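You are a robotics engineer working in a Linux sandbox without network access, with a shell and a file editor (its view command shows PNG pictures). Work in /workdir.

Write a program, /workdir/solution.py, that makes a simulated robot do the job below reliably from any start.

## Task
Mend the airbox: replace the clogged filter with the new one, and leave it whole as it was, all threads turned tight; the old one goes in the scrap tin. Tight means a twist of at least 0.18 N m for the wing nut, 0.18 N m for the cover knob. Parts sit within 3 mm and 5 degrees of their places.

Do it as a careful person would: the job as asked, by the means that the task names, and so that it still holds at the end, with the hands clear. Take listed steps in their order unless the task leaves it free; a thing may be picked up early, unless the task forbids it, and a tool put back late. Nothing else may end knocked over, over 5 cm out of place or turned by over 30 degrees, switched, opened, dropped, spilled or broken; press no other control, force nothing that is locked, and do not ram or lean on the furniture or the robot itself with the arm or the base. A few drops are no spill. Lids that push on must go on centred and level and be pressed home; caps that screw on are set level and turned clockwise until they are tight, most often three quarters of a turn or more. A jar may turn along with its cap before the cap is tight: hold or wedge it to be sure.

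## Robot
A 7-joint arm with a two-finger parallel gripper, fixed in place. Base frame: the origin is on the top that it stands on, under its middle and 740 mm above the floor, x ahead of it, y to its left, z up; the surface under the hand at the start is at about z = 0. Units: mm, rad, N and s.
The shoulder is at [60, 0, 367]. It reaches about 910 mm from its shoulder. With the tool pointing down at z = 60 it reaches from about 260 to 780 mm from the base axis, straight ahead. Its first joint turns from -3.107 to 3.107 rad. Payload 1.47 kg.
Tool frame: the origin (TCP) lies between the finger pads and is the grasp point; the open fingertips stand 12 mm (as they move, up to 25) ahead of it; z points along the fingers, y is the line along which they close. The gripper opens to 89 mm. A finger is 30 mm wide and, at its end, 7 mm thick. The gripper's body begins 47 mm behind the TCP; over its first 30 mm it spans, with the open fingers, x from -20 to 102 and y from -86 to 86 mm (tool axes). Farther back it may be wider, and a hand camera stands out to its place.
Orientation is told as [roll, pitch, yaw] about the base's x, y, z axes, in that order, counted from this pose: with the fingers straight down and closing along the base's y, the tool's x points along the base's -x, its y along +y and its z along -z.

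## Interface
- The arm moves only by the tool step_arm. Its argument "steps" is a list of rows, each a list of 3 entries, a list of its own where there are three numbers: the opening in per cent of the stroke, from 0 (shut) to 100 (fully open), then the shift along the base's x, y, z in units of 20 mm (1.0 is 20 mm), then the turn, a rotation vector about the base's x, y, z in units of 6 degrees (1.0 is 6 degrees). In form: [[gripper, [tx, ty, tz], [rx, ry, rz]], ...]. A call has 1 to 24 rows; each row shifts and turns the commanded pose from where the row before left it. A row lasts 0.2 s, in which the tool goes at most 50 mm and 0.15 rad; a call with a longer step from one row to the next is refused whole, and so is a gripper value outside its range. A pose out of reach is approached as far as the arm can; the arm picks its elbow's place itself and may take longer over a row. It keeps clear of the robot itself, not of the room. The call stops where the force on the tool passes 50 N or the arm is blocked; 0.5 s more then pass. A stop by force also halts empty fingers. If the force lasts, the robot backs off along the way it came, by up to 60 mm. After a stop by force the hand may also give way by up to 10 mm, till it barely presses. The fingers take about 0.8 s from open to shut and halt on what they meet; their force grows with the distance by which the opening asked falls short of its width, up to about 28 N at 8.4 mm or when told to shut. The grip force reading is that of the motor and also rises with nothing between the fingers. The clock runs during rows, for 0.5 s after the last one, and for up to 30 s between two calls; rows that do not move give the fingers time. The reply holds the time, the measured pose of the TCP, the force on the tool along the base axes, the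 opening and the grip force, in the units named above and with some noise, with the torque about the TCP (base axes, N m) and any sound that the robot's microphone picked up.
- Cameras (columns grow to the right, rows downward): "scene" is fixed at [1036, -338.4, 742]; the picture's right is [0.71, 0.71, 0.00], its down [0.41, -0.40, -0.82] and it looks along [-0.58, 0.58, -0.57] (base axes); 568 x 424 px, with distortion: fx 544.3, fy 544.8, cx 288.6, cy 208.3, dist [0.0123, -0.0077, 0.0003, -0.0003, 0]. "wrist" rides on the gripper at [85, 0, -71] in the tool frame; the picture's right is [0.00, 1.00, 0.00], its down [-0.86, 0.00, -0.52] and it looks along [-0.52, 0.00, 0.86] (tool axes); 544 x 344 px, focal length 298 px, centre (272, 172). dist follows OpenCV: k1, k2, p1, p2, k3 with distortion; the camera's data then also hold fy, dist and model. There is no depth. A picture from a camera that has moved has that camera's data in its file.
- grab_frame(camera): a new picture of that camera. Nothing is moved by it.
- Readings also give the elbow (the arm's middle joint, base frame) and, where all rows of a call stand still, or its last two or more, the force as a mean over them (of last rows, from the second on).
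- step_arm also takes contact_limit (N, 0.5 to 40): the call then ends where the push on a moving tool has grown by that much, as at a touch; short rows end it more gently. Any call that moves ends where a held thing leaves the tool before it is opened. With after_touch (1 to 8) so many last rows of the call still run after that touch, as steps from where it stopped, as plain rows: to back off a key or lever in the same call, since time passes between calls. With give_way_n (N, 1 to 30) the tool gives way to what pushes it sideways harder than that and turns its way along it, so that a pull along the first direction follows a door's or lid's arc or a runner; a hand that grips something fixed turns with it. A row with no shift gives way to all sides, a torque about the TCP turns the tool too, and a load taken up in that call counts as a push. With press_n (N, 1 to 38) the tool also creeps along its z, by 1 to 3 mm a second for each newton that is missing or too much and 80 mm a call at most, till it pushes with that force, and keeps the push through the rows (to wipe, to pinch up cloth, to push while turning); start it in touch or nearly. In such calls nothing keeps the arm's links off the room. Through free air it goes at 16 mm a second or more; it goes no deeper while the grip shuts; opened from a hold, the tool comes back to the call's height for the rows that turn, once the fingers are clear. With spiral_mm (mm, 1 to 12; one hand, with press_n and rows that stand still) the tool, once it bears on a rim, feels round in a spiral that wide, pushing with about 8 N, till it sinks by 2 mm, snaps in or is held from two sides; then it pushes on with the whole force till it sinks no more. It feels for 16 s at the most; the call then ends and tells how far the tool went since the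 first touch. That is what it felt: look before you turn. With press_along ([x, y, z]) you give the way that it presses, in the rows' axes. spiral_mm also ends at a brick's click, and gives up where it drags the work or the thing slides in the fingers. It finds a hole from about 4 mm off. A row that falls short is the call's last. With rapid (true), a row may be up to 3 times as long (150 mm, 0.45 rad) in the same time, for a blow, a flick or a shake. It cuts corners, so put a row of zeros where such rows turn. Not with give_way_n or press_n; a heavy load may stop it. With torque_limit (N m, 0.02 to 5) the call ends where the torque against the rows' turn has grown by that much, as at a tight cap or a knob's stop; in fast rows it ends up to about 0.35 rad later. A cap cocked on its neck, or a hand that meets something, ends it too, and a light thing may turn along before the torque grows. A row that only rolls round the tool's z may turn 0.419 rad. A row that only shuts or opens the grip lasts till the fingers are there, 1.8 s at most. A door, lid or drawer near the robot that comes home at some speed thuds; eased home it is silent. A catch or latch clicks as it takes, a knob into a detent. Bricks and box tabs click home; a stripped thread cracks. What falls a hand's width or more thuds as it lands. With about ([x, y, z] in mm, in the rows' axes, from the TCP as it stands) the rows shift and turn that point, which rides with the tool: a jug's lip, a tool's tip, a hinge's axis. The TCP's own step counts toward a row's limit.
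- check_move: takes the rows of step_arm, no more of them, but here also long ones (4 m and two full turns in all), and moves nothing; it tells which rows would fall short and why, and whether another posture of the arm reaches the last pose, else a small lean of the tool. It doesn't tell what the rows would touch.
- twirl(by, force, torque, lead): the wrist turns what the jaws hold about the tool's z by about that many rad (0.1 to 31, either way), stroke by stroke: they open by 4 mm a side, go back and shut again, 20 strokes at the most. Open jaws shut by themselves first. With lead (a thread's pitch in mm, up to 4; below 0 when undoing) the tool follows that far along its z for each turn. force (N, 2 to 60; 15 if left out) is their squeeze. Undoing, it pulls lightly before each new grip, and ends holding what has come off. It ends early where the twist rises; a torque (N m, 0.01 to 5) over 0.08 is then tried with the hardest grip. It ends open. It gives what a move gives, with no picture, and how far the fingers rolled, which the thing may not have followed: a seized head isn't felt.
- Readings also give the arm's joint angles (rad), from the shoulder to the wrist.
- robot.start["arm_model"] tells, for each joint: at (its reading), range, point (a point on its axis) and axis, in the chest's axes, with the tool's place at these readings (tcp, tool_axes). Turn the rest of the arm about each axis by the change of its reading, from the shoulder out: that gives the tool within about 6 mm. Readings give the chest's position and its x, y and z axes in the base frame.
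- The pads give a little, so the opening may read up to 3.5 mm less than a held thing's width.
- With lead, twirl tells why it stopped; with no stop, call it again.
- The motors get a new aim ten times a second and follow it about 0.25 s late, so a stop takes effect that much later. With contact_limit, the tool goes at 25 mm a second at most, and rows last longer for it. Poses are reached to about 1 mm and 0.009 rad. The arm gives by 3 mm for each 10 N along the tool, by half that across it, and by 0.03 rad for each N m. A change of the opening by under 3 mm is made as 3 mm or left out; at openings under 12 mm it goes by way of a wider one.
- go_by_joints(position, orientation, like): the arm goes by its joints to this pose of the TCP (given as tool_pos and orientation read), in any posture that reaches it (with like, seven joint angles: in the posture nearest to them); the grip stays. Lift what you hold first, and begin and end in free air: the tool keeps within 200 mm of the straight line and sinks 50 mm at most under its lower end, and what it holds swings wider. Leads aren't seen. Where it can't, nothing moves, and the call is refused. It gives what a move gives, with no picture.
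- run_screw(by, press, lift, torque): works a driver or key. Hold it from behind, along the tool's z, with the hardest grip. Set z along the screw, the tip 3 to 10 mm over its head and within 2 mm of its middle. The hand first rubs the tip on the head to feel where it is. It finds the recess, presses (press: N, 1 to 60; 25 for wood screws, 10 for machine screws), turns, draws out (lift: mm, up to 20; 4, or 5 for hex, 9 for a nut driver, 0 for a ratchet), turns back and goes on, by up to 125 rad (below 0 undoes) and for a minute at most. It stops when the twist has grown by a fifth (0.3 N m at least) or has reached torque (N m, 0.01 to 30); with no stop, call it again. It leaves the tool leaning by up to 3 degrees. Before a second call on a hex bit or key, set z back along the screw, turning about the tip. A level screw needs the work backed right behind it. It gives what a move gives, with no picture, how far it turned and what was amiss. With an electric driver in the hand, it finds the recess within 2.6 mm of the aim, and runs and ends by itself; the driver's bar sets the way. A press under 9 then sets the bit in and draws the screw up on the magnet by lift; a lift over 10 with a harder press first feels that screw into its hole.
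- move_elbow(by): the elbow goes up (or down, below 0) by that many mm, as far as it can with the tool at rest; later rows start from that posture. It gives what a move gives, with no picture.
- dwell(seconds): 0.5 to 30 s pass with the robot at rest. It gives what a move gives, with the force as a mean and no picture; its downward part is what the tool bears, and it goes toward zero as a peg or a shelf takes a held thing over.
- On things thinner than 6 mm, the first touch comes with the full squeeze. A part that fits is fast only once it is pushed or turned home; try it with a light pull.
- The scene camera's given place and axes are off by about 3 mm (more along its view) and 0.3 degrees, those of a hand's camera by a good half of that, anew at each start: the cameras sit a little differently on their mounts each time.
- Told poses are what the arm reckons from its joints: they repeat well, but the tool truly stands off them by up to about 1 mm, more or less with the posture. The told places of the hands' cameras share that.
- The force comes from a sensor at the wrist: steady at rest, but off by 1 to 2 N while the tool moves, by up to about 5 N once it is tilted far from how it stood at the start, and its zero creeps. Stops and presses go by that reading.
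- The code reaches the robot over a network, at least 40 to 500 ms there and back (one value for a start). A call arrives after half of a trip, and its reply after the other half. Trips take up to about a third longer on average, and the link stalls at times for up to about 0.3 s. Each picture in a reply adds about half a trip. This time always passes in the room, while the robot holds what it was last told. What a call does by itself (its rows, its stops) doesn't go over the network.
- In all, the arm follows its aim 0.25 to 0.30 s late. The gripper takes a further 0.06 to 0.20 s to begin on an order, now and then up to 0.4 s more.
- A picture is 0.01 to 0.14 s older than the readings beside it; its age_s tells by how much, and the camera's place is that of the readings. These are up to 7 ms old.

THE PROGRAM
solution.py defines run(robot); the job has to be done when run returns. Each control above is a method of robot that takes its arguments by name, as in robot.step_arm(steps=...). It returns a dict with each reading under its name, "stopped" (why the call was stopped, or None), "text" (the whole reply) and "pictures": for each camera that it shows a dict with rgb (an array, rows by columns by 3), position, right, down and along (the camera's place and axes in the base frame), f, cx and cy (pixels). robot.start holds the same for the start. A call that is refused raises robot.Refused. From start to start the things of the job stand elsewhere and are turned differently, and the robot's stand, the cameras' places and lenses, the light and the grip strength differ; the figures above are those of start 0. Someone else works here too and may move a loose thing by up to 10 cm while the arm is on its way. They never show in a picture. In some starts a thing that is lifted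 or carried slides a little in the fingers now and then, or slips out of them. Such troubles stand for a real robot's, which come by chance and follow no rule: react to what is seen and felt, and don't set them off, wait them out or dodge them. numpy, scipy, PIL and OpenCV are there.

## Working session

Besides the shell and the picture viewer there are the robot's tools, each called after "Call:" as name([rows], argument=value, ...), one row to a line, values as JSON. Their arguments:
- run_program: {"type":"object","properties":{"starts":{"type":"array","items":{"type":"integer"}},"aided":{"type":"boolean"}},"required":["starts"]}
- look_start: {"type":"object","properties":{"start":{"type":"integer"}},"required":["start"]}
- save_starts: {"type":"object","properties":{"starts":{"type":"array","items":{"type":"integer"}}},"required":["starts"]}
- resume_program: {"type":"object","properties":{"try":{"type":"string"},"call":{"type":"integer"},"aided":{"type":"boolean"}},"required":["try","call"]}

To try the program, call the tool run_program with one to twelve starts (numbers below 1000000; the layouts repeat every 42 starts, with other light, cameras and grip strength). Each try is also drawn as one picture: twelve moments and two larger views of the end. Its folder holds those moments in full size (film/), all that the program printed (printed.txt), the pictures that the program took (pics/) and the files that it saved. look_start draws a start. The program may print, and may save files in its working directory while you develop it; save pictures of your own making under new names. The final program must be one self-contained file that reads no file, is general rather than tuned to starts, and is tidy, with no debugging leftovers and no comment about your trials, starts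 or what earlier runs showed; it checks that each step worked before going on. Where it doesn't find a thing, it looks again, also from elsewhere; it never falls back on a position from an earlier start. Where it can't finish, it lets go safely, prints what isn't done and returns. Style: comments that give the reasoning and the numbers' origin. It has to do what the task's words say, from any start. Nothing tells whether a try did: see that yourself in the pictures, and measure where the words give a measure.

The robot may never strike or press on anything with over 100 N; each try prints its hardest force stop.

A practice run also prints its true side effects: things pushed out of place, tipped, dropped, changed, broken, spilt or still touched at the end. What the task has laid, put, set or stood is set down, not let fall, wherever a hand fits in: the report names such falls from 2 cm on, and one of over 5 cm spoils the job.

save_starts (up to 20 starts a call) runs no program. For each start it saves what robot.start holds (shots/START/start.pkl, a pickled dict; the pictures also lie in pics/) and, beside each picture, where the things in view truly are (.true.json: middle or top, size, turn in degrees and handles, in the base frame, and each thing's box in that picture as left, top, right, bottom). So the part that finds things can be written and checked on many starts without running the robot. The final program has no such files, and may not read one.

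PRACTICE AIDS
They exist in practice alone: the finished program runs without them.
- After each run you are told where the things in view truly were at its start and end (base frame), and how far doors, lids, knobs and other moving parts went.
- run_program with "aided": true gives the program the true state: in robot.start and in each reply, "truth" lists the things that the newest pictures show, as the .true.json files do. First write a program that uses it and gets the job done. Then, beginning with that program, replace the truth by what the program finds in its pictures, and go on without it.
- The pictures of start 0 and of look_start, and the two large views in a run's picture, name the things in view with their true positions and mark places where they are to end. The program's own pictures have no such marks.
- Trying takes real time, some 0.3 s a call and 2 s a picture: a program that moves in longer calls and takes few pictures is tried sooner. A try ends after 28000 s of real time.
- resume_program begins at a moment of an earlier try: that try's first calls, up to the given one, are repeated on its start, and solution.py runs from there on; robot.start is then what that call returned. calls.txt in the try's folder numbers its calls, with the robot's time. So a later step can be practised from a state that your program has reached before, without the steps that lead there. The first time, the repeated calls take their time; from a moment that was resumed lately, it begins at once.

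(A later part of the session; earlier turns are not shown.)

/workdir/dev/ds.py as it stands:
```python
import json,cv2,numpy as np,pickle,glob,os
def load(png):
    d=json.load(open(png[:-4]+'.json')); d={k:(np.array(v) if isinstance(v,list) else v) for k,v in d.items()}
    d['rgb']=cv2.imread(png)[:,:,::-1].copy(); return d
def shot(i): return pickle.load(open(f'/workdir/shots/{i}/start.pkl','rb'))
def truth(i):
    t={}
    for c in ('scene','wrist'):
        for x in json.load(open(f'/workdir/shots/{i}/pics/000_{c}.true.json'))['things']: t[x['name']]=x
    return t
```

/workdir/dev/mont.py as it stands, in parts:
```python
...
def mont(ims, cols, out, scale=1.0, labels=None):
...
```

View /tmp/a.png

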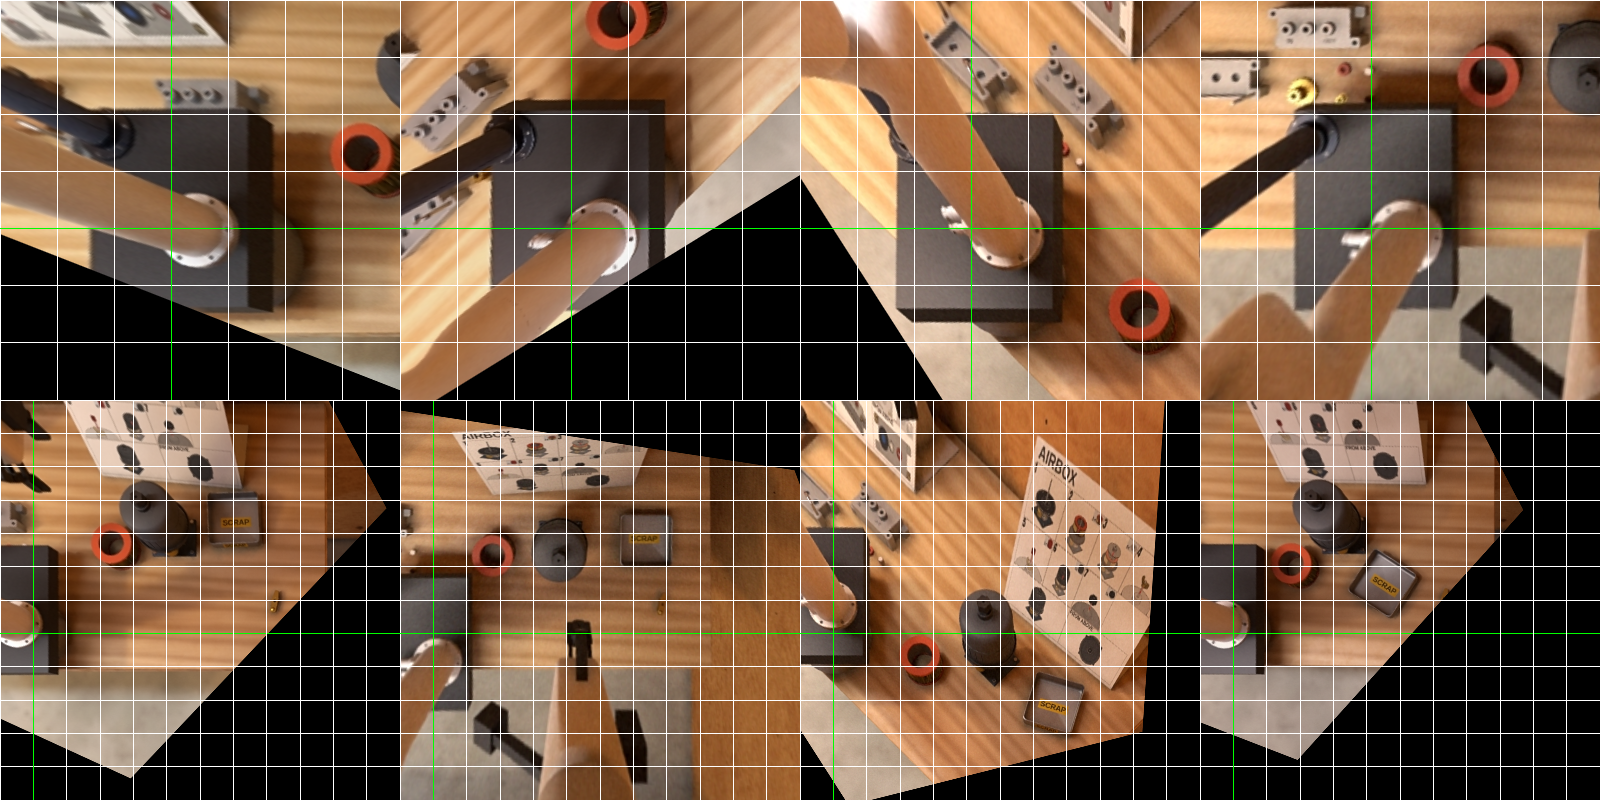

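```bash
cd /workdir
mkdir -p src; cat > src/10_head.py <<'E'
"""Replace the airbox's filter.

The airbox is a stack on one stud: filter, lid, wing nut, seal, cover, knob.
The parts come off from the top and are set down on free bench, the filters are
swapped, and the parts go back in reverse order. All lengths are in mm, in the
base frame, with the bench at z = 0.
"""
import math
from collections import namedtuple

import cv2
import numpy as np
from scipy.optimize import least_squares
from scipy.spatial.transform import Rotation

PI = math.pi


class Trouble(Exception):
    """A step did not work and cannot be put right."""


class Slipped(Exception):
    """The held part has left the fingers."""


def unit(angle):
    return np.array([math.cos(angle), math.sin(angle)])


def at(xy, z):
    return np.array([xy[0], xy[1], z], float)


def gap(a, b):
    """Distance between two places as seen from above."""
    return math.hypot(a[0] - b[0], a[1] - b[1])


def wrap(angle, period=2 * PI):
    return (angle + period / 2) % period - period / 2


def ramp(value, low, high):
    """0 at low, 1 at high, linear between them."""
    return np.clip((value - low) / (high - low), 0, 1)


E
cat > src/20_view.py <<'E'
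# ---------------------------------------------------------------- pictures

def finger_reach(width):
    """How far the fingertips stand ahead of the TCP at an opening.

    The fingers swing on 55 mm links, which gives the stated 12 mm when open
    and 25 mm when nearly shut.
    """
    return math.sqrt(55 ** 2 - (width / 2 - 8.9) ** 2) - 30


class Plan:
    """A square, level patch of the room on a grid: rows run along y, columns along x."""

    def __init__(self, centre, half, step):
        self.centre, self.step = np.array(centre[:2], float), step
        self.n = int(round(half / step))
        line = np.arange(-self.n, self.n + 1) * step
        self.x, self.y = np.meshgrid(self.centre[0] + line, self.centre[1] + line)

    def points(self, z):
        return np.dstack([self.x, self.y, np.full_like(self.x, z)])

    def distance(self, xy):
        return np.hypot(self.x - xy[0], self.y - xy[1])

    def best(self, score):
        """Place and value of a map's highest cell."""
        i = np.unravel_index(np.argmax(score), score.shape)
        return np.array([self.x[i], self.y[i]]), float(score[i])


class View:
    """One picture with its camera.

    `mount` corrects the told pose of the camera: a shift and a rotation vector,
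    both in the camera's own axes. `hand` is (TCP, tool axes, opening) for the
    wrist camera, so that the fingers can be masked out.
    """

    def __init__(self, picture, mount=np.zeros(6), hand=None):
        self.picture, self.hand = picture, hand
        self.rgb = np.asarray(picture["rgb"], np.float32)
        told = np.array([picture[k] for k in ("right", "down", "along")], float)
        self.origin = np.array(picture["position"], float) + mount[:3] @ told
        self.axes = Rotation.from_rotvec(mount[3:]).as_matrix() @ told
        self.clear = np.ones(self.rgb.shape[:2], np.float32)
        if hand is not None:
            self.mask_fingers(*hand)

    def mask_fingers(self, tcp, axes, width):
        tip = finger_reach(width)
        # Two boxes a side, 1.5 mm oversize: the pad, and the wider link behind it.
        for side in (-1, 1):
            for thick, front, back in ((9, tip + 1.5, -20), (16, tip - 12, -30), (44, tip - 38, -45)):
                self.mask([tcp + axes @ [x, side * y, z] for x in (-16.5, 16.5)
                           for y in (width / 2 - 1, width / 2 + thick) for z in (front, back)])

    def mask(self, corners):
        """Leave out what lies behind the convex body with these corners."""
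        u, v = self.project(np.array(corners))
        hull = cv2.convexHull(np.round(np.c_[u, v]).astype(np.int32))
        cv2.fillConvexPoly(self.clear, hull, 0)

    def project(self, points):
        p = self.picture
        c = (points - self.origin) @ self.axes.T
        depth = np.maximum(c[..., 2], 1)
        x, y = np.clip(c[..., 0] / depth, -3, 3), np.clip(c[..., 1] / depth, -3, 3)
        if p.get("dist") is not None:
            k1, k2, p1, p2, k3 = p["dist"]
            rr = np.minimum(x * x + y * y, 1.5)
            k = 1 + rr * (k1 + rr * (k2 + rr * k3))
            x, y = (x * k + 2 * p1 * x * y + p2 * (rr + 2 * x * x),
                    y * k + 2 * p2 * x * y + p1 * (rr + 2 * y * y))
        return p["cx"] - 0.5 + p["f"] * x, p["cy"] - 0.5 + p.get("fy", p["f"]) * y

    def sample(self, points, image=None):
        """The picture's (or a like-sized map's) values at a 2-D array of points, and which are seen."""
        u, v = (a.astype(np.float32) for a in self.project(points))
        values = cv2.remap(self.rgb if image is None else image, u, v, cv2.INTER_LINEAR,
                           borderMode=cv2.BORDER_REPLICATE)
        return values, cv2.remap(self.clear, u, v, cv2.INTER_LINEAR) > 0.99

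    def colours(self):
        """Brightness and the shares of green and of blue, each as a log ratio to bare bench."""
        smooth = cv2.GaussianBlur(self.rgb, (0, 0), 0.8) + 4
        r, g, b = np.log(smooth).transpose(2, 0, 1)
        maps = np.dstack([np.log(smooth.mean(2)), g - r, b - r])
        # Wood fills most of any view, and it is the one large surface with much less blue than red.
        wood = (self.clear > 0) & (b - r < -0.5) & (g - r > -0.65) & (g - r < -0.1)
        if wood.sum() < 500:
            wood = self.clear > 0
        return maps - np.median(maps[wood], axis=0).astype(np.float32)


E
cat > src/30_find.py <<'E'
def airbox_scores(view, plan):
    """How well each place fits the closed airbox: a dark grey drum with lighter things round it."""
    tone = view.colours()
    grey = (ramp(tone[..., 0], -0.1, -0.4) * ramp(tone[..., 2], 0.15, 0.4)).astype(np.float32)
    away = np.arctan2(plan.y - view.origin[1], plan.x - view.origin[0])

    def mean(points):
        total, count = 0, 0
        for radius, angle, z in points:
            p = plan.points(z)
            p[..., 0] += radius * np.cos(away + angle)
            p[..., 1] += radius * np.sin(away + angle)
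            value, seen = view.sample(p, grey)
            total, count = total + value * seen, count + seen
        return total / np.maximum(count, 0.7 * len(points)), count / len(points)

    inside, _ = mean([(r, a, z) for z in (80, 140) for r in (30, 62) for a in np.arange(8) * PI / 4])
    around, seen = mean([(84, a, 150) for a in np.linspace(-PI / 2, PI / 2, 9)]
                        + [(86, a, z) for a in (-PI / 2, PI / 2) for z in (80, 100, 120)])
    return (inside - around) * ramp(seen, 0.2, 0.6)


E
cat > dev/build.py <<'E'
import glob,sys
src=''.join(open(f).read() for f in sorted(glob.glob('/workdir/src/*.py'))).rstrip()+'\n'
open('/workdir/dev/sol.py','w').write(src)
if len(sys.argv)>1:
    if sys.argv[1]=='final': open('/workdir/solution.py','w').write(src)
    else: open('/workdir/solution.py','w').write(src+'\n\n'+''.join(open('/workdir/dev/'+f).read() for f in sys.argv[1:]))
E
python3 dev/build.py; cat > dev/t_box.py <<'E'
from ds import *; from sol import *; import time
R0=np.diag([-1.,1,-1])
for i in range(30):
    s=shot(i); T=truth(i)['cover knob']['centre']
    plan=Plan([60,0],800,10); t=time.time()
    out=[]
    for c in ('scene','wrist'):
        v=View(s['pictures'][c],hand=(np.array(s['tool_pos']),R0,s['width']) if c=='wrist' else None)
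        sc=airbox_scores(v,plan)*(plan.distance([60,0])>250)
        xy,b=plan.best(sc); sc[plan.distance(xy)<100]=0
        out.append(f"{c} err {gap(xy,T):.0f} {b:.2f} 2nd {plan.best(sc)[1]:.2f}")
    print(i,*out,end=' | ' if i%2==0 else '\n')
print(time.time()-t)
v=View(s['pictures']['wrist'],hand=(np.array(s['tool_pos']),R0,s['width']))
cv2.imwrite('/tmp/a.png',(v.rgb[:,:,::-1]+60*(1-v.clear[...,None])*[0,1,0]).clip(0,255).astype('u1'))
E
cd dev; python3 t_box.py
```

```text
0 scene err 14 0.75 2nd 0.57 wrist err 10 0.89 2nd 0.49 | 1 scene err 45 0.72 2nd 0.46 wrist err 36 0.85 2nd 0.39
2 scene err 86 0.63 2nd 0.60 wrist err 51 0.36 2nd 0.28 | 3 scene err 10 0.63 2nd 0.45 wrist err 82 0.56 2nd 0.48
4 scene err 14 0.57 2nd 0.50 wrist err 0 0.69 2nd 0.53 | 5 scene err 0 0.53 2nd 0.49 wrist err 14 0.67 2nd 0.37
6 scene err 10 0.94 2nd 0.52 wrist err 631 0.15 2nd 0.14 | 7 scene err 45 0.56 2nd 0.56 wrist err 757 0.21 2nd 0.08
8 scene err 20 0.74 2nd 0.58 wrist err 0 0.82 2nd 0.49 | 9 scene err 20 0.63 2nd 0.55 wrist err 0 0.77 2nd 0.36
10 scene err 13 0.59 2nd 0.50 wrist err 21 0.66 2nd 0.36 | 11 scene err 14 0.54 2nd 0.39 wrist err 170 0.64 2nd 0.48
12 scene err 14 0.97 2nd 0.57 wrist err 10 0.74 2nd 0.46 | 13 scene err 561 0.61 2nd 0.61 wrist err 0 0.85 2nd 0.46
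14 scene err 0 0.71 2nd 0.67 wrist err 22 0.71 2nd 0.39 | 15 scene err 46 0.53 2nd 0.33 wrist err 162 0.39 2nd 0.21
16 scene err 1095 0.57 2nd 0.57 wrist err 41 0.78 2nd 0.42 | 17 scene err 1210 0.73 2nd 0.60 wrist err 51 0.61 2nd 0.47
18 scene err 28 0.71 2nd 0.49 wrist err 63 0.26 2nd 0.19 | 19 scene err 10 0.62 2nd 0.57 wrist err 10 0.85 2nd 0.43
20 scene err 71 0.60 2nd 0.53 wrist err 10 0.74 2nd 0.46 | 21 scene err 14 0.65 2nd 0.28 wrist err 5 0.91 2nd 0.40
22 scene err 71 0.55 2nd 0.53 wrist err 10 0.67 2nd 0.38 | 23 scene err 36 0.68 2nd 0.45 wrist err 10 0.95 2nd 0.36
24 scene err 10 0.98 2nd 0.66 wrist err 191 0.40 2nd 0.20 | 25 scene err 0 0.65 2nd 0.34 wrist err 51 0.61 2nd 0.54
26 scene err 10 0.82 2nd 0.60 wrist err 840 0.39 2nd 0.23 | 27 scene err 13 0.62 2nd 0.27 wrist err 10 0.70 2nd 0.50
28 scene err 45 0.68 2nd 0.54 wrist err 14 0.74 2nd 0.51 | 29 scene err 14 0.64 2nd 0.51 wrist err 0 0.50 2nd 0.48
0.15032410621643066
```

View /tmp/a.png

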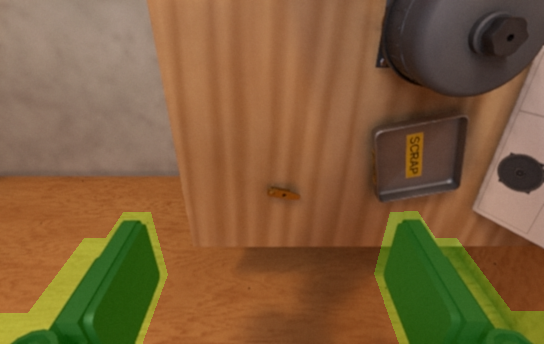

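```bash
cd /workdir/dev; python3 - <<'E'
from ds import *; from sol import *; from mont import *
ims=[]
for i in (2,13,16,17):
    v=View(shot(i)['pictures']['scene']); t=v.colours()
    ims.append((ramp(t[..., 0], -0.1, -0.4) * ramp(t[..., 2], 0.15, 0.4)*255).astype('u1'))
for i in (2,13,16,17):
    v=View(shot(i)['pictures']['scene']); t=v.colours()
    ims.append((ramp(t[..., 2], -0.3, 0.9)*255).astype('u1'))
mont(ims,4,'/tmp/a.png',0.65)
for i in range(0,30,3):
    v=View(shot(i)['pictures']['scene']); t=v.colours(); T=truth(i); c=np.array(T['cover knob']['centre']); f=np.array(T['new filter']['centre'])
    print(i,v.sample(np.array([[at(c,120),at(c,90),at(c,150),at(f+[46,0,0],46)]]),t)[0].round(2).tolist().__repr__().replace('000000','')[:0], np.round(v.sample(np.array([[at(c,120),at(c,90),at(c,150),at(f+[46,0,0],46)]]),t)[0][0].astype(float),2).tolist())
E
```

```text
0  [[-0.46, 0.28, 0.74], [-0.88, 0.1, 0.32], [-1.32, 0.11, 0.42], [-0.04, -0.52, -0.6]]
3  [[-0.28, 0.28, 0.73], [-0.13, 0.3, 0.75], [-0.48, 0.32, 0.77], [-0.04, -0.62, -0.88]]
6  [[-0.42, 0.3, 0.79], [-0.25, 0.31, 0.8], [-0.47, 0.34, 0.86], [-0.17, -0.61, -0.84]]
9  [[-0.41, 0.29, 0.72], [-0.33, 0.27, 0.69], [-1.49, 0.04, 0.26], [0.03, -0.49, -0.53]]
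12  [[-0.44, 0.3, 0.92], [-0.67, 0.31, 0.91], [-1.12, 0.37, 1.03], [-0.03, -0.51, -0.54]]
15  [[-0.85, 0.12, 0.37], [-0.9, 0.06, 0.23], [-1.53, -0.05, 0.02], [-0.01, -0.45, -0.4]]
18  [[-0.36, 0.35, 0.89], [-0.26, 0.36, 0.94], [-0.43, 0.42, 0.99], [-0.15, -0.56, -0.72]]
21  [[-1.33, 0.09, 0.34], [-0.41, 0.26, 0.65], [-1.46, -0.01, 0.1], [-0.15, -0.55, -0.64]]
24  [[-0.48, 0.28, 0.73], [-0.67, 0.28, 0.73], [-1.17, 0.29, 0.82], [-0.25, -0.67, -0.99]]
27  [[-0.36, 0.31, 0.75], [-0.25, 0.31, 0.75], [-1.02, 0.31, 0.73], [-0.01, -0.41, -0.38]]
```

View /tmp/a.png

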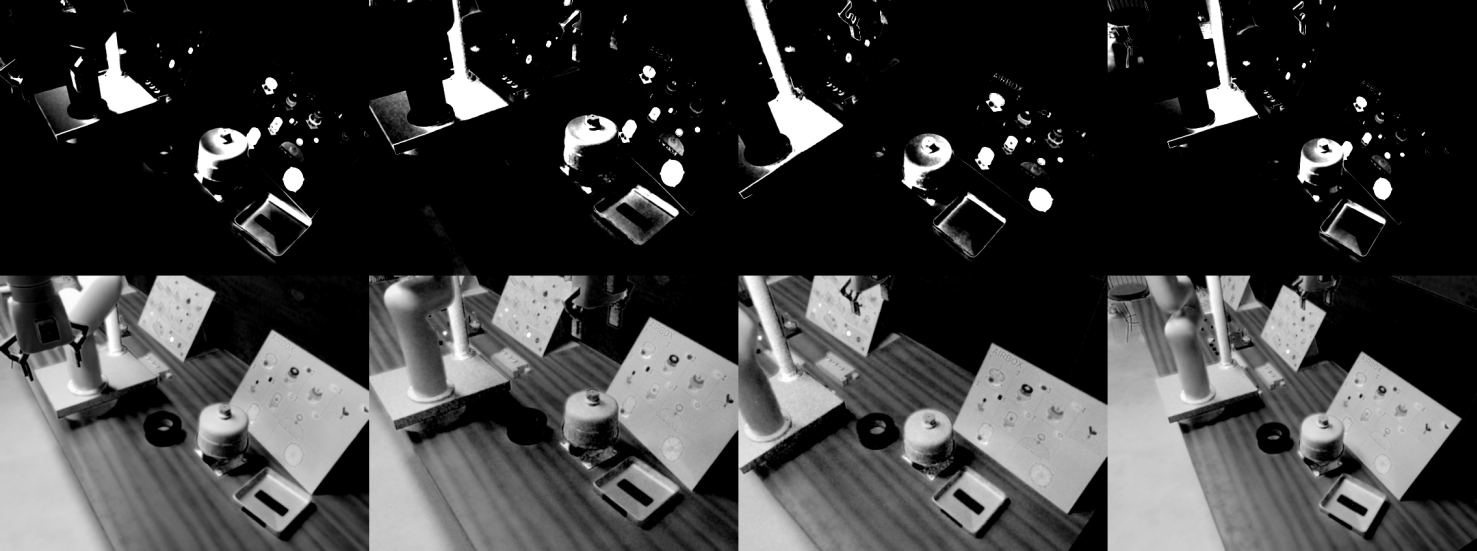

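```bash
cd /workdir; cat > src/30_find.py <<'E'
def airbox_scores(view, plan):
    """How well each place fits the closed airbox: a dark drum with lighter things round it."""
    red = view.tone[..., 0].copy()
    away = np.arctan2(plan.y - view.origin[1], plan.x - view.origin[0])
    steep = np.arctan2(view.origin[2] - 140, plan.distance(view.origin))

    def tone(radius, angle, z):
        return view.sample(np.dstack([plan.x + radius * np.cos(away + angle),
                                      plan.y + radius * np.sin(away + angle), z + 0 * away]), red)

    def mean(values):
        count = sum(seen for _, seen in values)
        return sum(v * seen for v, seen in values) / np.maximum(count, 0.8 * len(values))

    inside = [tone(r, a, z) for z in (80, 135) for r in (30, 60) for a in np.arange(8) * PI / 4]
    # The outline: both flanks, and the far half of the shoulder (radius 20, 50 mm from the axis).
    pairs = [[tone(70 + d, a, z) for d in (-8, 8)] for a in (-PI / 2, PI / 2) for z in (85, 105, 125)]
    for a in np.linspace(-PI / 2, PI / 2, 9):
        lean = np.arctan2(np.sin(steep), np.cos(steep) * math.cos(a))
        pairs.append([tone(50 + r * np.sin(lean), a, 137 + r * np.cos(lean)) for r in (12, 28)])
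    dark = mean([(ramp(v, -0.2, -0.6), seen) for v, seen in inside])
    edge = mean([(ramp(o - i, 0.05, 0.45), si & so) for (i, si), (o, so) in pairs])
    return dark ** 2 * edge


E
python3 - <<'E'
s=open('src/20_view.py').read()
s=s[:s.index("    def colours(self):")]+'''    @cached_property
    def tone(self):
        """Red, and the shares of green and of blue, each as a log ratio to bare bench.

        Ratios take out the exposure and the colour cast of the camera.
        """
        r, g, b = np.log(cv2.GaussianBlur(self.rgb, (0, 0), 0.8) + 4).transpose(2, 0, 1)
        maps = np.dstack([r, g - r, b - r])
        # Wood fills most of any view, and is the one large surface with much less blue than red.
        wood = (self.clear > 0) & (b - r < -0.5) & (g - r > -0.65) & (g - r < -0.1)
        if wood.sum() < 500:
            wood = self.clear > 0
        return maps - np.median(maps[wood], axis=0).astype(np.float32)


'''
open('src/20_view.py','w').write(s)
s=open('src/10_head.py').read().replace("from collections import namedtuple\n","from collections import namedtuple\nfrom functools import cached_property\n")
open('src/10_head.py','w').write(s)
E
python3 dev/build.py; cd dev; python3 t_box.py | sed 's/scene err/s/g; s/wrist err/w/g; s/2nd //g'
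```

```text
0 s 10 1.00 0.60 w 0 0.80 0.30 | 1 s 10 0.80 0.36 w 22 0.65 0.16
2 s 14 0.85 0.44 w 135 0.28 0.22 | 3 s 0 0.70 0.29 w 54 0.35 0.18
4 s 45 0.72 0.39 w 0 0.69 0.28 | 5 s 10 0.79 0.26 w 0 0.63 0.21
6 s 0 0.99 0.40 w 539 0.12 0.09 | 7 s 10 0.67 0.54 w 840 0.06 0.02
8 s 10 0.75 0.47 w 50 0.73 0.32 | 9 s 10 0.77 0.56 w 0 0.74 0.25
10 s 9 0.72 0.40 w 1 0.61 0.20 | 11 s 911 0.80 0.76 w 10 0.40 0.27
12 s 0 1.00 0.42 w 0 0.64 0.15 | 13 s 14 0.94 0.49 w 10 0.59 0.30
14 s 0 0.78 0.40 w 0 0.72 0.26 | 15 s 1 1.00 0.66 w 162 0.30 0.18
16 s 0 0.80 0.36 w 51 0.69 0.35 | 17 s 14 0.89 0.66 w 0 0.64 0.23
18 s 14 0.84 0.28 w 539 0.16 0.10 | 19 s 10 0.78 0.41 w 0 0.67 0.56
20 s 10 0.80 0.40 w 10 0.64 0.24 | 21 s 9 0.97 0.44 w 5 0.89 0.46
22 s 14 0.79 0.39 w 10 0.66 0.21 | 23 s 0 1.00 0.37 w 10 0.60 0.35
24 s 14 1.00 0.60 w 178 0.21 0.18 | 25 s 10 0.85 0.54 w 85 0.39 0.39
26 s 10 1.00 0.40 w 163 0.25 0.17 | 27 s 10 0.86 0.39 w 4 0.70 0.52
28 s 14 0.95 0.41 w 0 0.75 0.26 | 29 s 10 0.62 0.41 w 10 0.41 0.29
0.2034921646118164
```

```bash
cd /workdir && ls && cat src/10_head.py src/20_view.py src/30_find.py && cat dev/build.py dev/base.py dev/ds.py dev/mont.py
```

```text
dev
pics
runs
shots
solution.py
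src
start0
"""Replace the airbox's filter.

The airbox is a stack on one stud: filter, lid, wing nut, seal, cover, knob.
The parts come off from the top and are set down on free bench, the filters are
swapped, and the parts go back in reverse order. All lengths are in mm, in the
base frame, with the bench at z = 0.
"""
import math
from collections import namedtuple
from functools import cached_property

import cv2
import numpy as np
from scipy.optimize import least_squares
from scipy.spatial.transform import Rotation

PI = math.pi


class Trouble(Exception):
    """A step did not work and cannot be put right."""


class Slipped(Exception):
    """The held part has left the fingers."""


def unit(angle):
    return np.array([math.cos(angle), math.sin(angle)])


def at(xy, z):
    return np.array([xy[0], xy[1], z], float)


def gap(a, b):
    """Distance between two places as seen from above."""
    return math.hypot(a[0] - b[0], a[1] - b[1])


def wrap(angle, period=2 * PI):
    return (angle + period / 2) % period - period / 2


def ramp(value, low, high):
    """0 at low, 1 at high, linear between them."""
    return np.clip((value - low) / (high - low), 0, 1)


# ---------------------------------------------------------------- pictures

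def finger_reach(width):
    """How far the fingertips stand ahead of the TCP at an opening.

    The fingers swing on 55 mm links, which gives the stated 12 mm when open
    and 25 mm when nearly shut.
    """
    return math.sqrt(55 ** 2 - (width / 2 - 8.9) ** 2) - 30


class Plan:
    """A square, level patch of the room on a grid: rows run along y, columns along x."""

    def __init__(self, centre, half, step):
        self.centre, self.step = np.array(centre[:2], float), step
        self.n = int(round(half / step))
        line = np.arange(-self.n, self.n + 1) * step
        self.x, self.y = np.meshgrid(self.centre[0] + line, self.centre[1] + line)

    def points(self, z):
        return np.dstack([self.x, self.y, np.full_like(self.x, z)])

    def distance(self, xy):
        return np.hypot(self.x - xy[0], self.y - xy[1])

    def best(self, score):
        """Place and value of a map's highest cell."""
        i = np.unravel_index(np.argmax(score), score.shape)
        return np.array([self.x[i], self.y[i]]), float(score[i])


class View:
    """One picture with its camera.

    `mount` corrects the told pose of the camera: a shift and a rotation vector,
    both in the camera's own axes. `hand` is (TCP, tool axes, opening) for the
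    wrist camera, so that the fingers can be masked out.
    """

    def __init__(self, picture, mount=np.zeros(6), hand=None):
        self.picture, self.hand = picture, hand
        self.rgb = np.asarray(picture["rgb"], np.float32)
        told = np.array([picture[k] for k in ("right", "down", "along")], float)
        self.origin = np.array(picture["position"], float) + mount[:3] @ told
        self.axes = Rotation.from_rotvec(mount[3:]).as_matrix() @ told
        self.clear = np.ones(self.rgb.shape[:2], np.float32)
        if hand is not None:
            self.mask_fingers(*hand)

    def mask_fingers(self, tcp, axes, width):
        tip = finger_reach(width)
        # Two boxes a side, 1.5 mm oversize: the pad, and the wider link behind it.
        for side in (-1, 1):
            for thick, front, back in ((9, tip + 1.5, -20), (16, tip - 12, -30), (44, tip - 38, -45)):
                self.mask([tcp + axes @ [x, side * y, z] for x in (-16.5, 16.5)
                           for y in (width / 2 - 1, width / 2 + thick) for z in (front, back)])

    def mask(self, corners):
        """Leave out what lies behind the convex body with these corners."""
        u, v = self.project(np.array(corners))
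        hull = cv2.convexHull(np.round(np.c_[u, v]).astype(np.int32))
        cv2.fillConvexPoly(self.clear, hull, 0)

    def project(self, points):
        p = self.picture
        c = (points - self.origin) @ self.axes.T
        depth = np.maximum(c[..., 2], 1)
        x, y = np.clip(c[..., 0] / depth, -3, 3), np.clip(c[..., 1] / depth, -3, 3)
        if p.get("dist") is not None:
            k1, k2, p1, p2, k3 = p["dist"]
            rr = np.minimum(x * x + y * y, 1.5)
            k = 1 + rr * (k1 + rr * (k2 + rr * k3))
            x, y = (x * k + 2 * p1 * x * y + p2 * (rr + 2 * x * x),
                    y * k + 2 * p2 * x * y + p1 * (rr + 2 * y * y))
        return p["cx"] - 0.5 + p["f"] * x, p["cy"] - 0.5 + p.get("fy", p["f"]) * y

    def sample(self, points, image=None):
        """The picture's (or a like-sized map's) values at a 2-D array of points, and which are seen."""
        u, v = (a.astype(np.float32) for a in self.project(points))
        values = cv2.remap(self.rgb if image is None else image, u, v, cv2.INTER_LINEAR,
                           borderMode=cv2.BORDER_REPLICATE)
        return values, cv2.remap(self.clear, u, v, cv2.INTER_LINEAR) > 0.99

    @cached_property
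    def tone(self):
        """Red, and the shares of green and of blue, each as a log ratio to bare bench.

        Ratios take out the exposure and the colour cast of the camera.
        """
        r, g, b = np.log(cv2.GaussianBlur(self.rgb, (0, 0), 0.8) + 4).transpose(2, 0, 1)
        maps = np.dstack([r, g - r, b - r])
        # Wood fills most of any view, and is the one large surface with much less blue than red.
        wood = (self.clear > 0) & (b - r < -0.5) & (g - r > -0.65) & (g - r < -0.1)
        if wood.sum() < 500:
            wood = self.clear > 0
        return maps - np.median(maps[wood], axis=0).astype(np.float32)


def airbox_scores(view, plan):
    """How well each place fits the closed airbox: a dark drum with lighter things round it."""
    red = view.tone[..., 0].copy()
    away = np.arctan2(plan.y - view.origin[1], plan.x - view.origin[0])
    steep = np.arctan2(view.origin[2] - 140, plan.distance(view.origin))

    def tone(radius, angle, z):
        return view.sample(np.dstack([plan.x + radius * np.cos(away + angle),
                                      plan.y + radius * np.sin(away + angle), z + 0 * away]), red)

    def mean(values):
        count = sum(seen for _, seen in values)
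        return sum(v * seen for v, seen in values) / np.maximum(count, 0.8 * len(values))

    inside = [tone(r, a, z) for z in (80, 135) for r in (30, 60) for a in np.arange(8) * PI / 4]
    # The outline: both flanks, and the far half of the shoulder (radius 20, 50 mm from the axis).
    pairs = [[tone(70 + d, a, z) for d in (-8, 8)] for a in (-PI / 2, PI / 2) for z in (85, 105, 125)]
    for a in np.linspace(-PI / 2, PI / 2, 9):
        lean = np.arctan2(np.sin(steep), np.cos(steep) * math.cos(a))
        pairs.append([tone(50 + r * np.sin(lean), a, 137 + r * np.cos(lean)) for r in (12, 28)])
    dark = mean([(ramp(v, -0.2, -0.6), seen) for v, seen in inside])
    edge = mean([(ramp(o - i, 0.05, 0.45), si & so) for (i, si), (o, so) in pairs])
    return dark ** 2 * edge


import glob,sys
src=''.join(open(f).read() for f in sorted(glob.glob('/workdir/src/*.py'))).rstrip()+'\n'
open('/workdir/dev/sol.py','w').write(src)
if len(sys.argv)>1:
    if sys.argv[1]=='final': open('/workdir/solution.py','w').write(src)
    else: open('/workdir/solution.py','w').write(src+'\n\n'+''.join(open('/workdir/dev/'+f).read() for f in sys.argv[1:]))
import numpy as np, math
from scipy.spatial.transform import Rotation as Rot
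def RZ(y): return Rot.from_euler('z',y)
class Arm:
    def __init__(s,robot,grip=None):
        s.robot=robot; s.last=robot.start; s.grip=100 if grip is None else grip; s.verbose=True
        if 'tool_pos' not in s.last: s.call('dwell',seconds=0.5)
        s.sync()
    def sync(s): s.cp=s.p; s.cr=RZ(s.last['orientation'][2]) if abs(s.last['orientation'][1])<0.02 else s.rot
    @property
    def p(s): return np.array(s.last['tool_pos'],float)
    @property
    def rot(s): return Rot.from_euler('xyz',s.last['orientation'])
    def call(s,name,**k):
        r=getattr(s.robot,name)(**k)
        if 'tool_pos' in r: s.last=r
        if s.verbose:
            skip=('clock','joint angles','elbow','chest position','chest axes','joints allow','contact_force' if 'mean force' in r else 'zzz')
            t=' | '.join(l for l in r['text'].split('\n') if not l.startswith(skip))
            for a,b in (('contact_force','F'),('wrist_torque','T'),('orientation','o'),('tool_pos','p'),('mean force','mF'),('grip_force','g'),('width','w'),(', ',','),(': ',':'),(' | ',' ')): t=t.replace(a,b)
            t=t.replace("the force on the tool changed by as much as was asked; the commanded pose now lies on the row's line,as far along as the tool got",'TOUCH')
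            print(f"{r.get('clock',0):.0f}",name[:2],','.join(f'{a[:5]}={b}' for a,b in k.items() if a!='steps'),t)
        return r
    def go(s,p=None,yaw=None,grip=None,step=45,rot=None,still=0,astep=0.14,**k):
        if grip is not None: s.grip=grip
        p=s.cp if p is None else np.array(p,float)
        if rot is None: rot=s.cr if yaw is None else RZ(yaw)
        d=p-s.cp; w=(rot*s.cr.inv()).as_rotvec()
        n=max(1,math.ceil(np.linalg.norm(d)/step),math.ceil(np.linalg.norm(w)/astep))
        rows=[[s.grip,list(d/n/20),list(np.degrees(w)/n/6)]]*n+[[s.grip,[0,0,0],[0,0,0]]]*still
        p0=s.cp; s.cp=p; s.cr=rot
        while rows:
            r=s.call('step_arm',steps=rows[:24],**k); rows=rows[24:]
            if r['stopped']:
                if np.linalg.norm(d)>0: u=d/np.linalg.norm(d); s.cp=p0+u*((s.p-p0)@u)
                if np.linalg.norm(w)>0.01: s.cr=RZ(s.last['orientation'][2])
                break
        if 'press_n' in k: s.sync()
        return r
    def hand(s,grip,n=1):
        s.grip=grip
        return s.call('step_arm',steps=[[grip,[0,0,0],[0,0,0]]]*n)
    def T(s,*names):
        r=s.robot.grab_frame(camera='wrist')
        for x in r.get('truth',[]):
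            if x['name'] in names: print('   T',*x.values())
    def pic(s,c='wrist'):
        return s.robot.grab_frame(camera=c)['pictures'][c]
import json,cv2,numpy as np,pickle,glob,os
def load(png):
    d=json.load(open(png[:-4]+'.json')); d={k:(np.array(v) if isinstance(v,list) else v) for k,v in d.items()}
    d['rgb']=cv2.imread(png)[:,:,::-1].copy(); return d
def shot(i): return pickle.load(open(f'/workdir/shots/{i}/start.pkl','rb'))
def truth(i):
    t={}
    for c in ('scene','wrist'):
        for x in json.load(open(f'/workdir/shots/{i}/pics/000_{c}.true.json'))['things']: t[x['name']]=x
    return t
import cv2, sys, numpy as np
def mont(ims, cols, out, scale=1.0, labels=None):
    h=max(i.shape[0] for i in ims); w=max(i.shape[1] for i in ims)
    rows=(len(ims)+cols-1)//cols
    M=np.zeros((rows*h,cols*w,3),np.uint8)
    for k,i in enumerate(ims):
        r,c=divmod(k,cols)
        i=i.copy()
        if i.ndim==2: i=cv2.cvtColor(i,cv2.COLOR_GRAY2BGR)
        if labels: cv2.putText(i,str(labels[k]),(4,18),0,0.6,(0,255,0),2)
        M[r*h:r*h+i.shape[0],c*w:c*w+i.shape[1]]=i
    if scale!=1: M=cv2.resize(M,None,fx=scale,fy=scale,interpolation=cv2.INTER_AREA if scale<1 else cv2.INTER_CUBIC)
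    cv2.imwrite(out,M)
if __name__=='__main__':
    out=sys.argv[1]; cols=int(sys.argv[2]); sc=float(sys.argv[3])
    fs=sys.argv[4:]
    mont([cv2.imread(f) for f in fs],cols,out,sc,[f.split('/')[-1][:-4] for f in fs])
```

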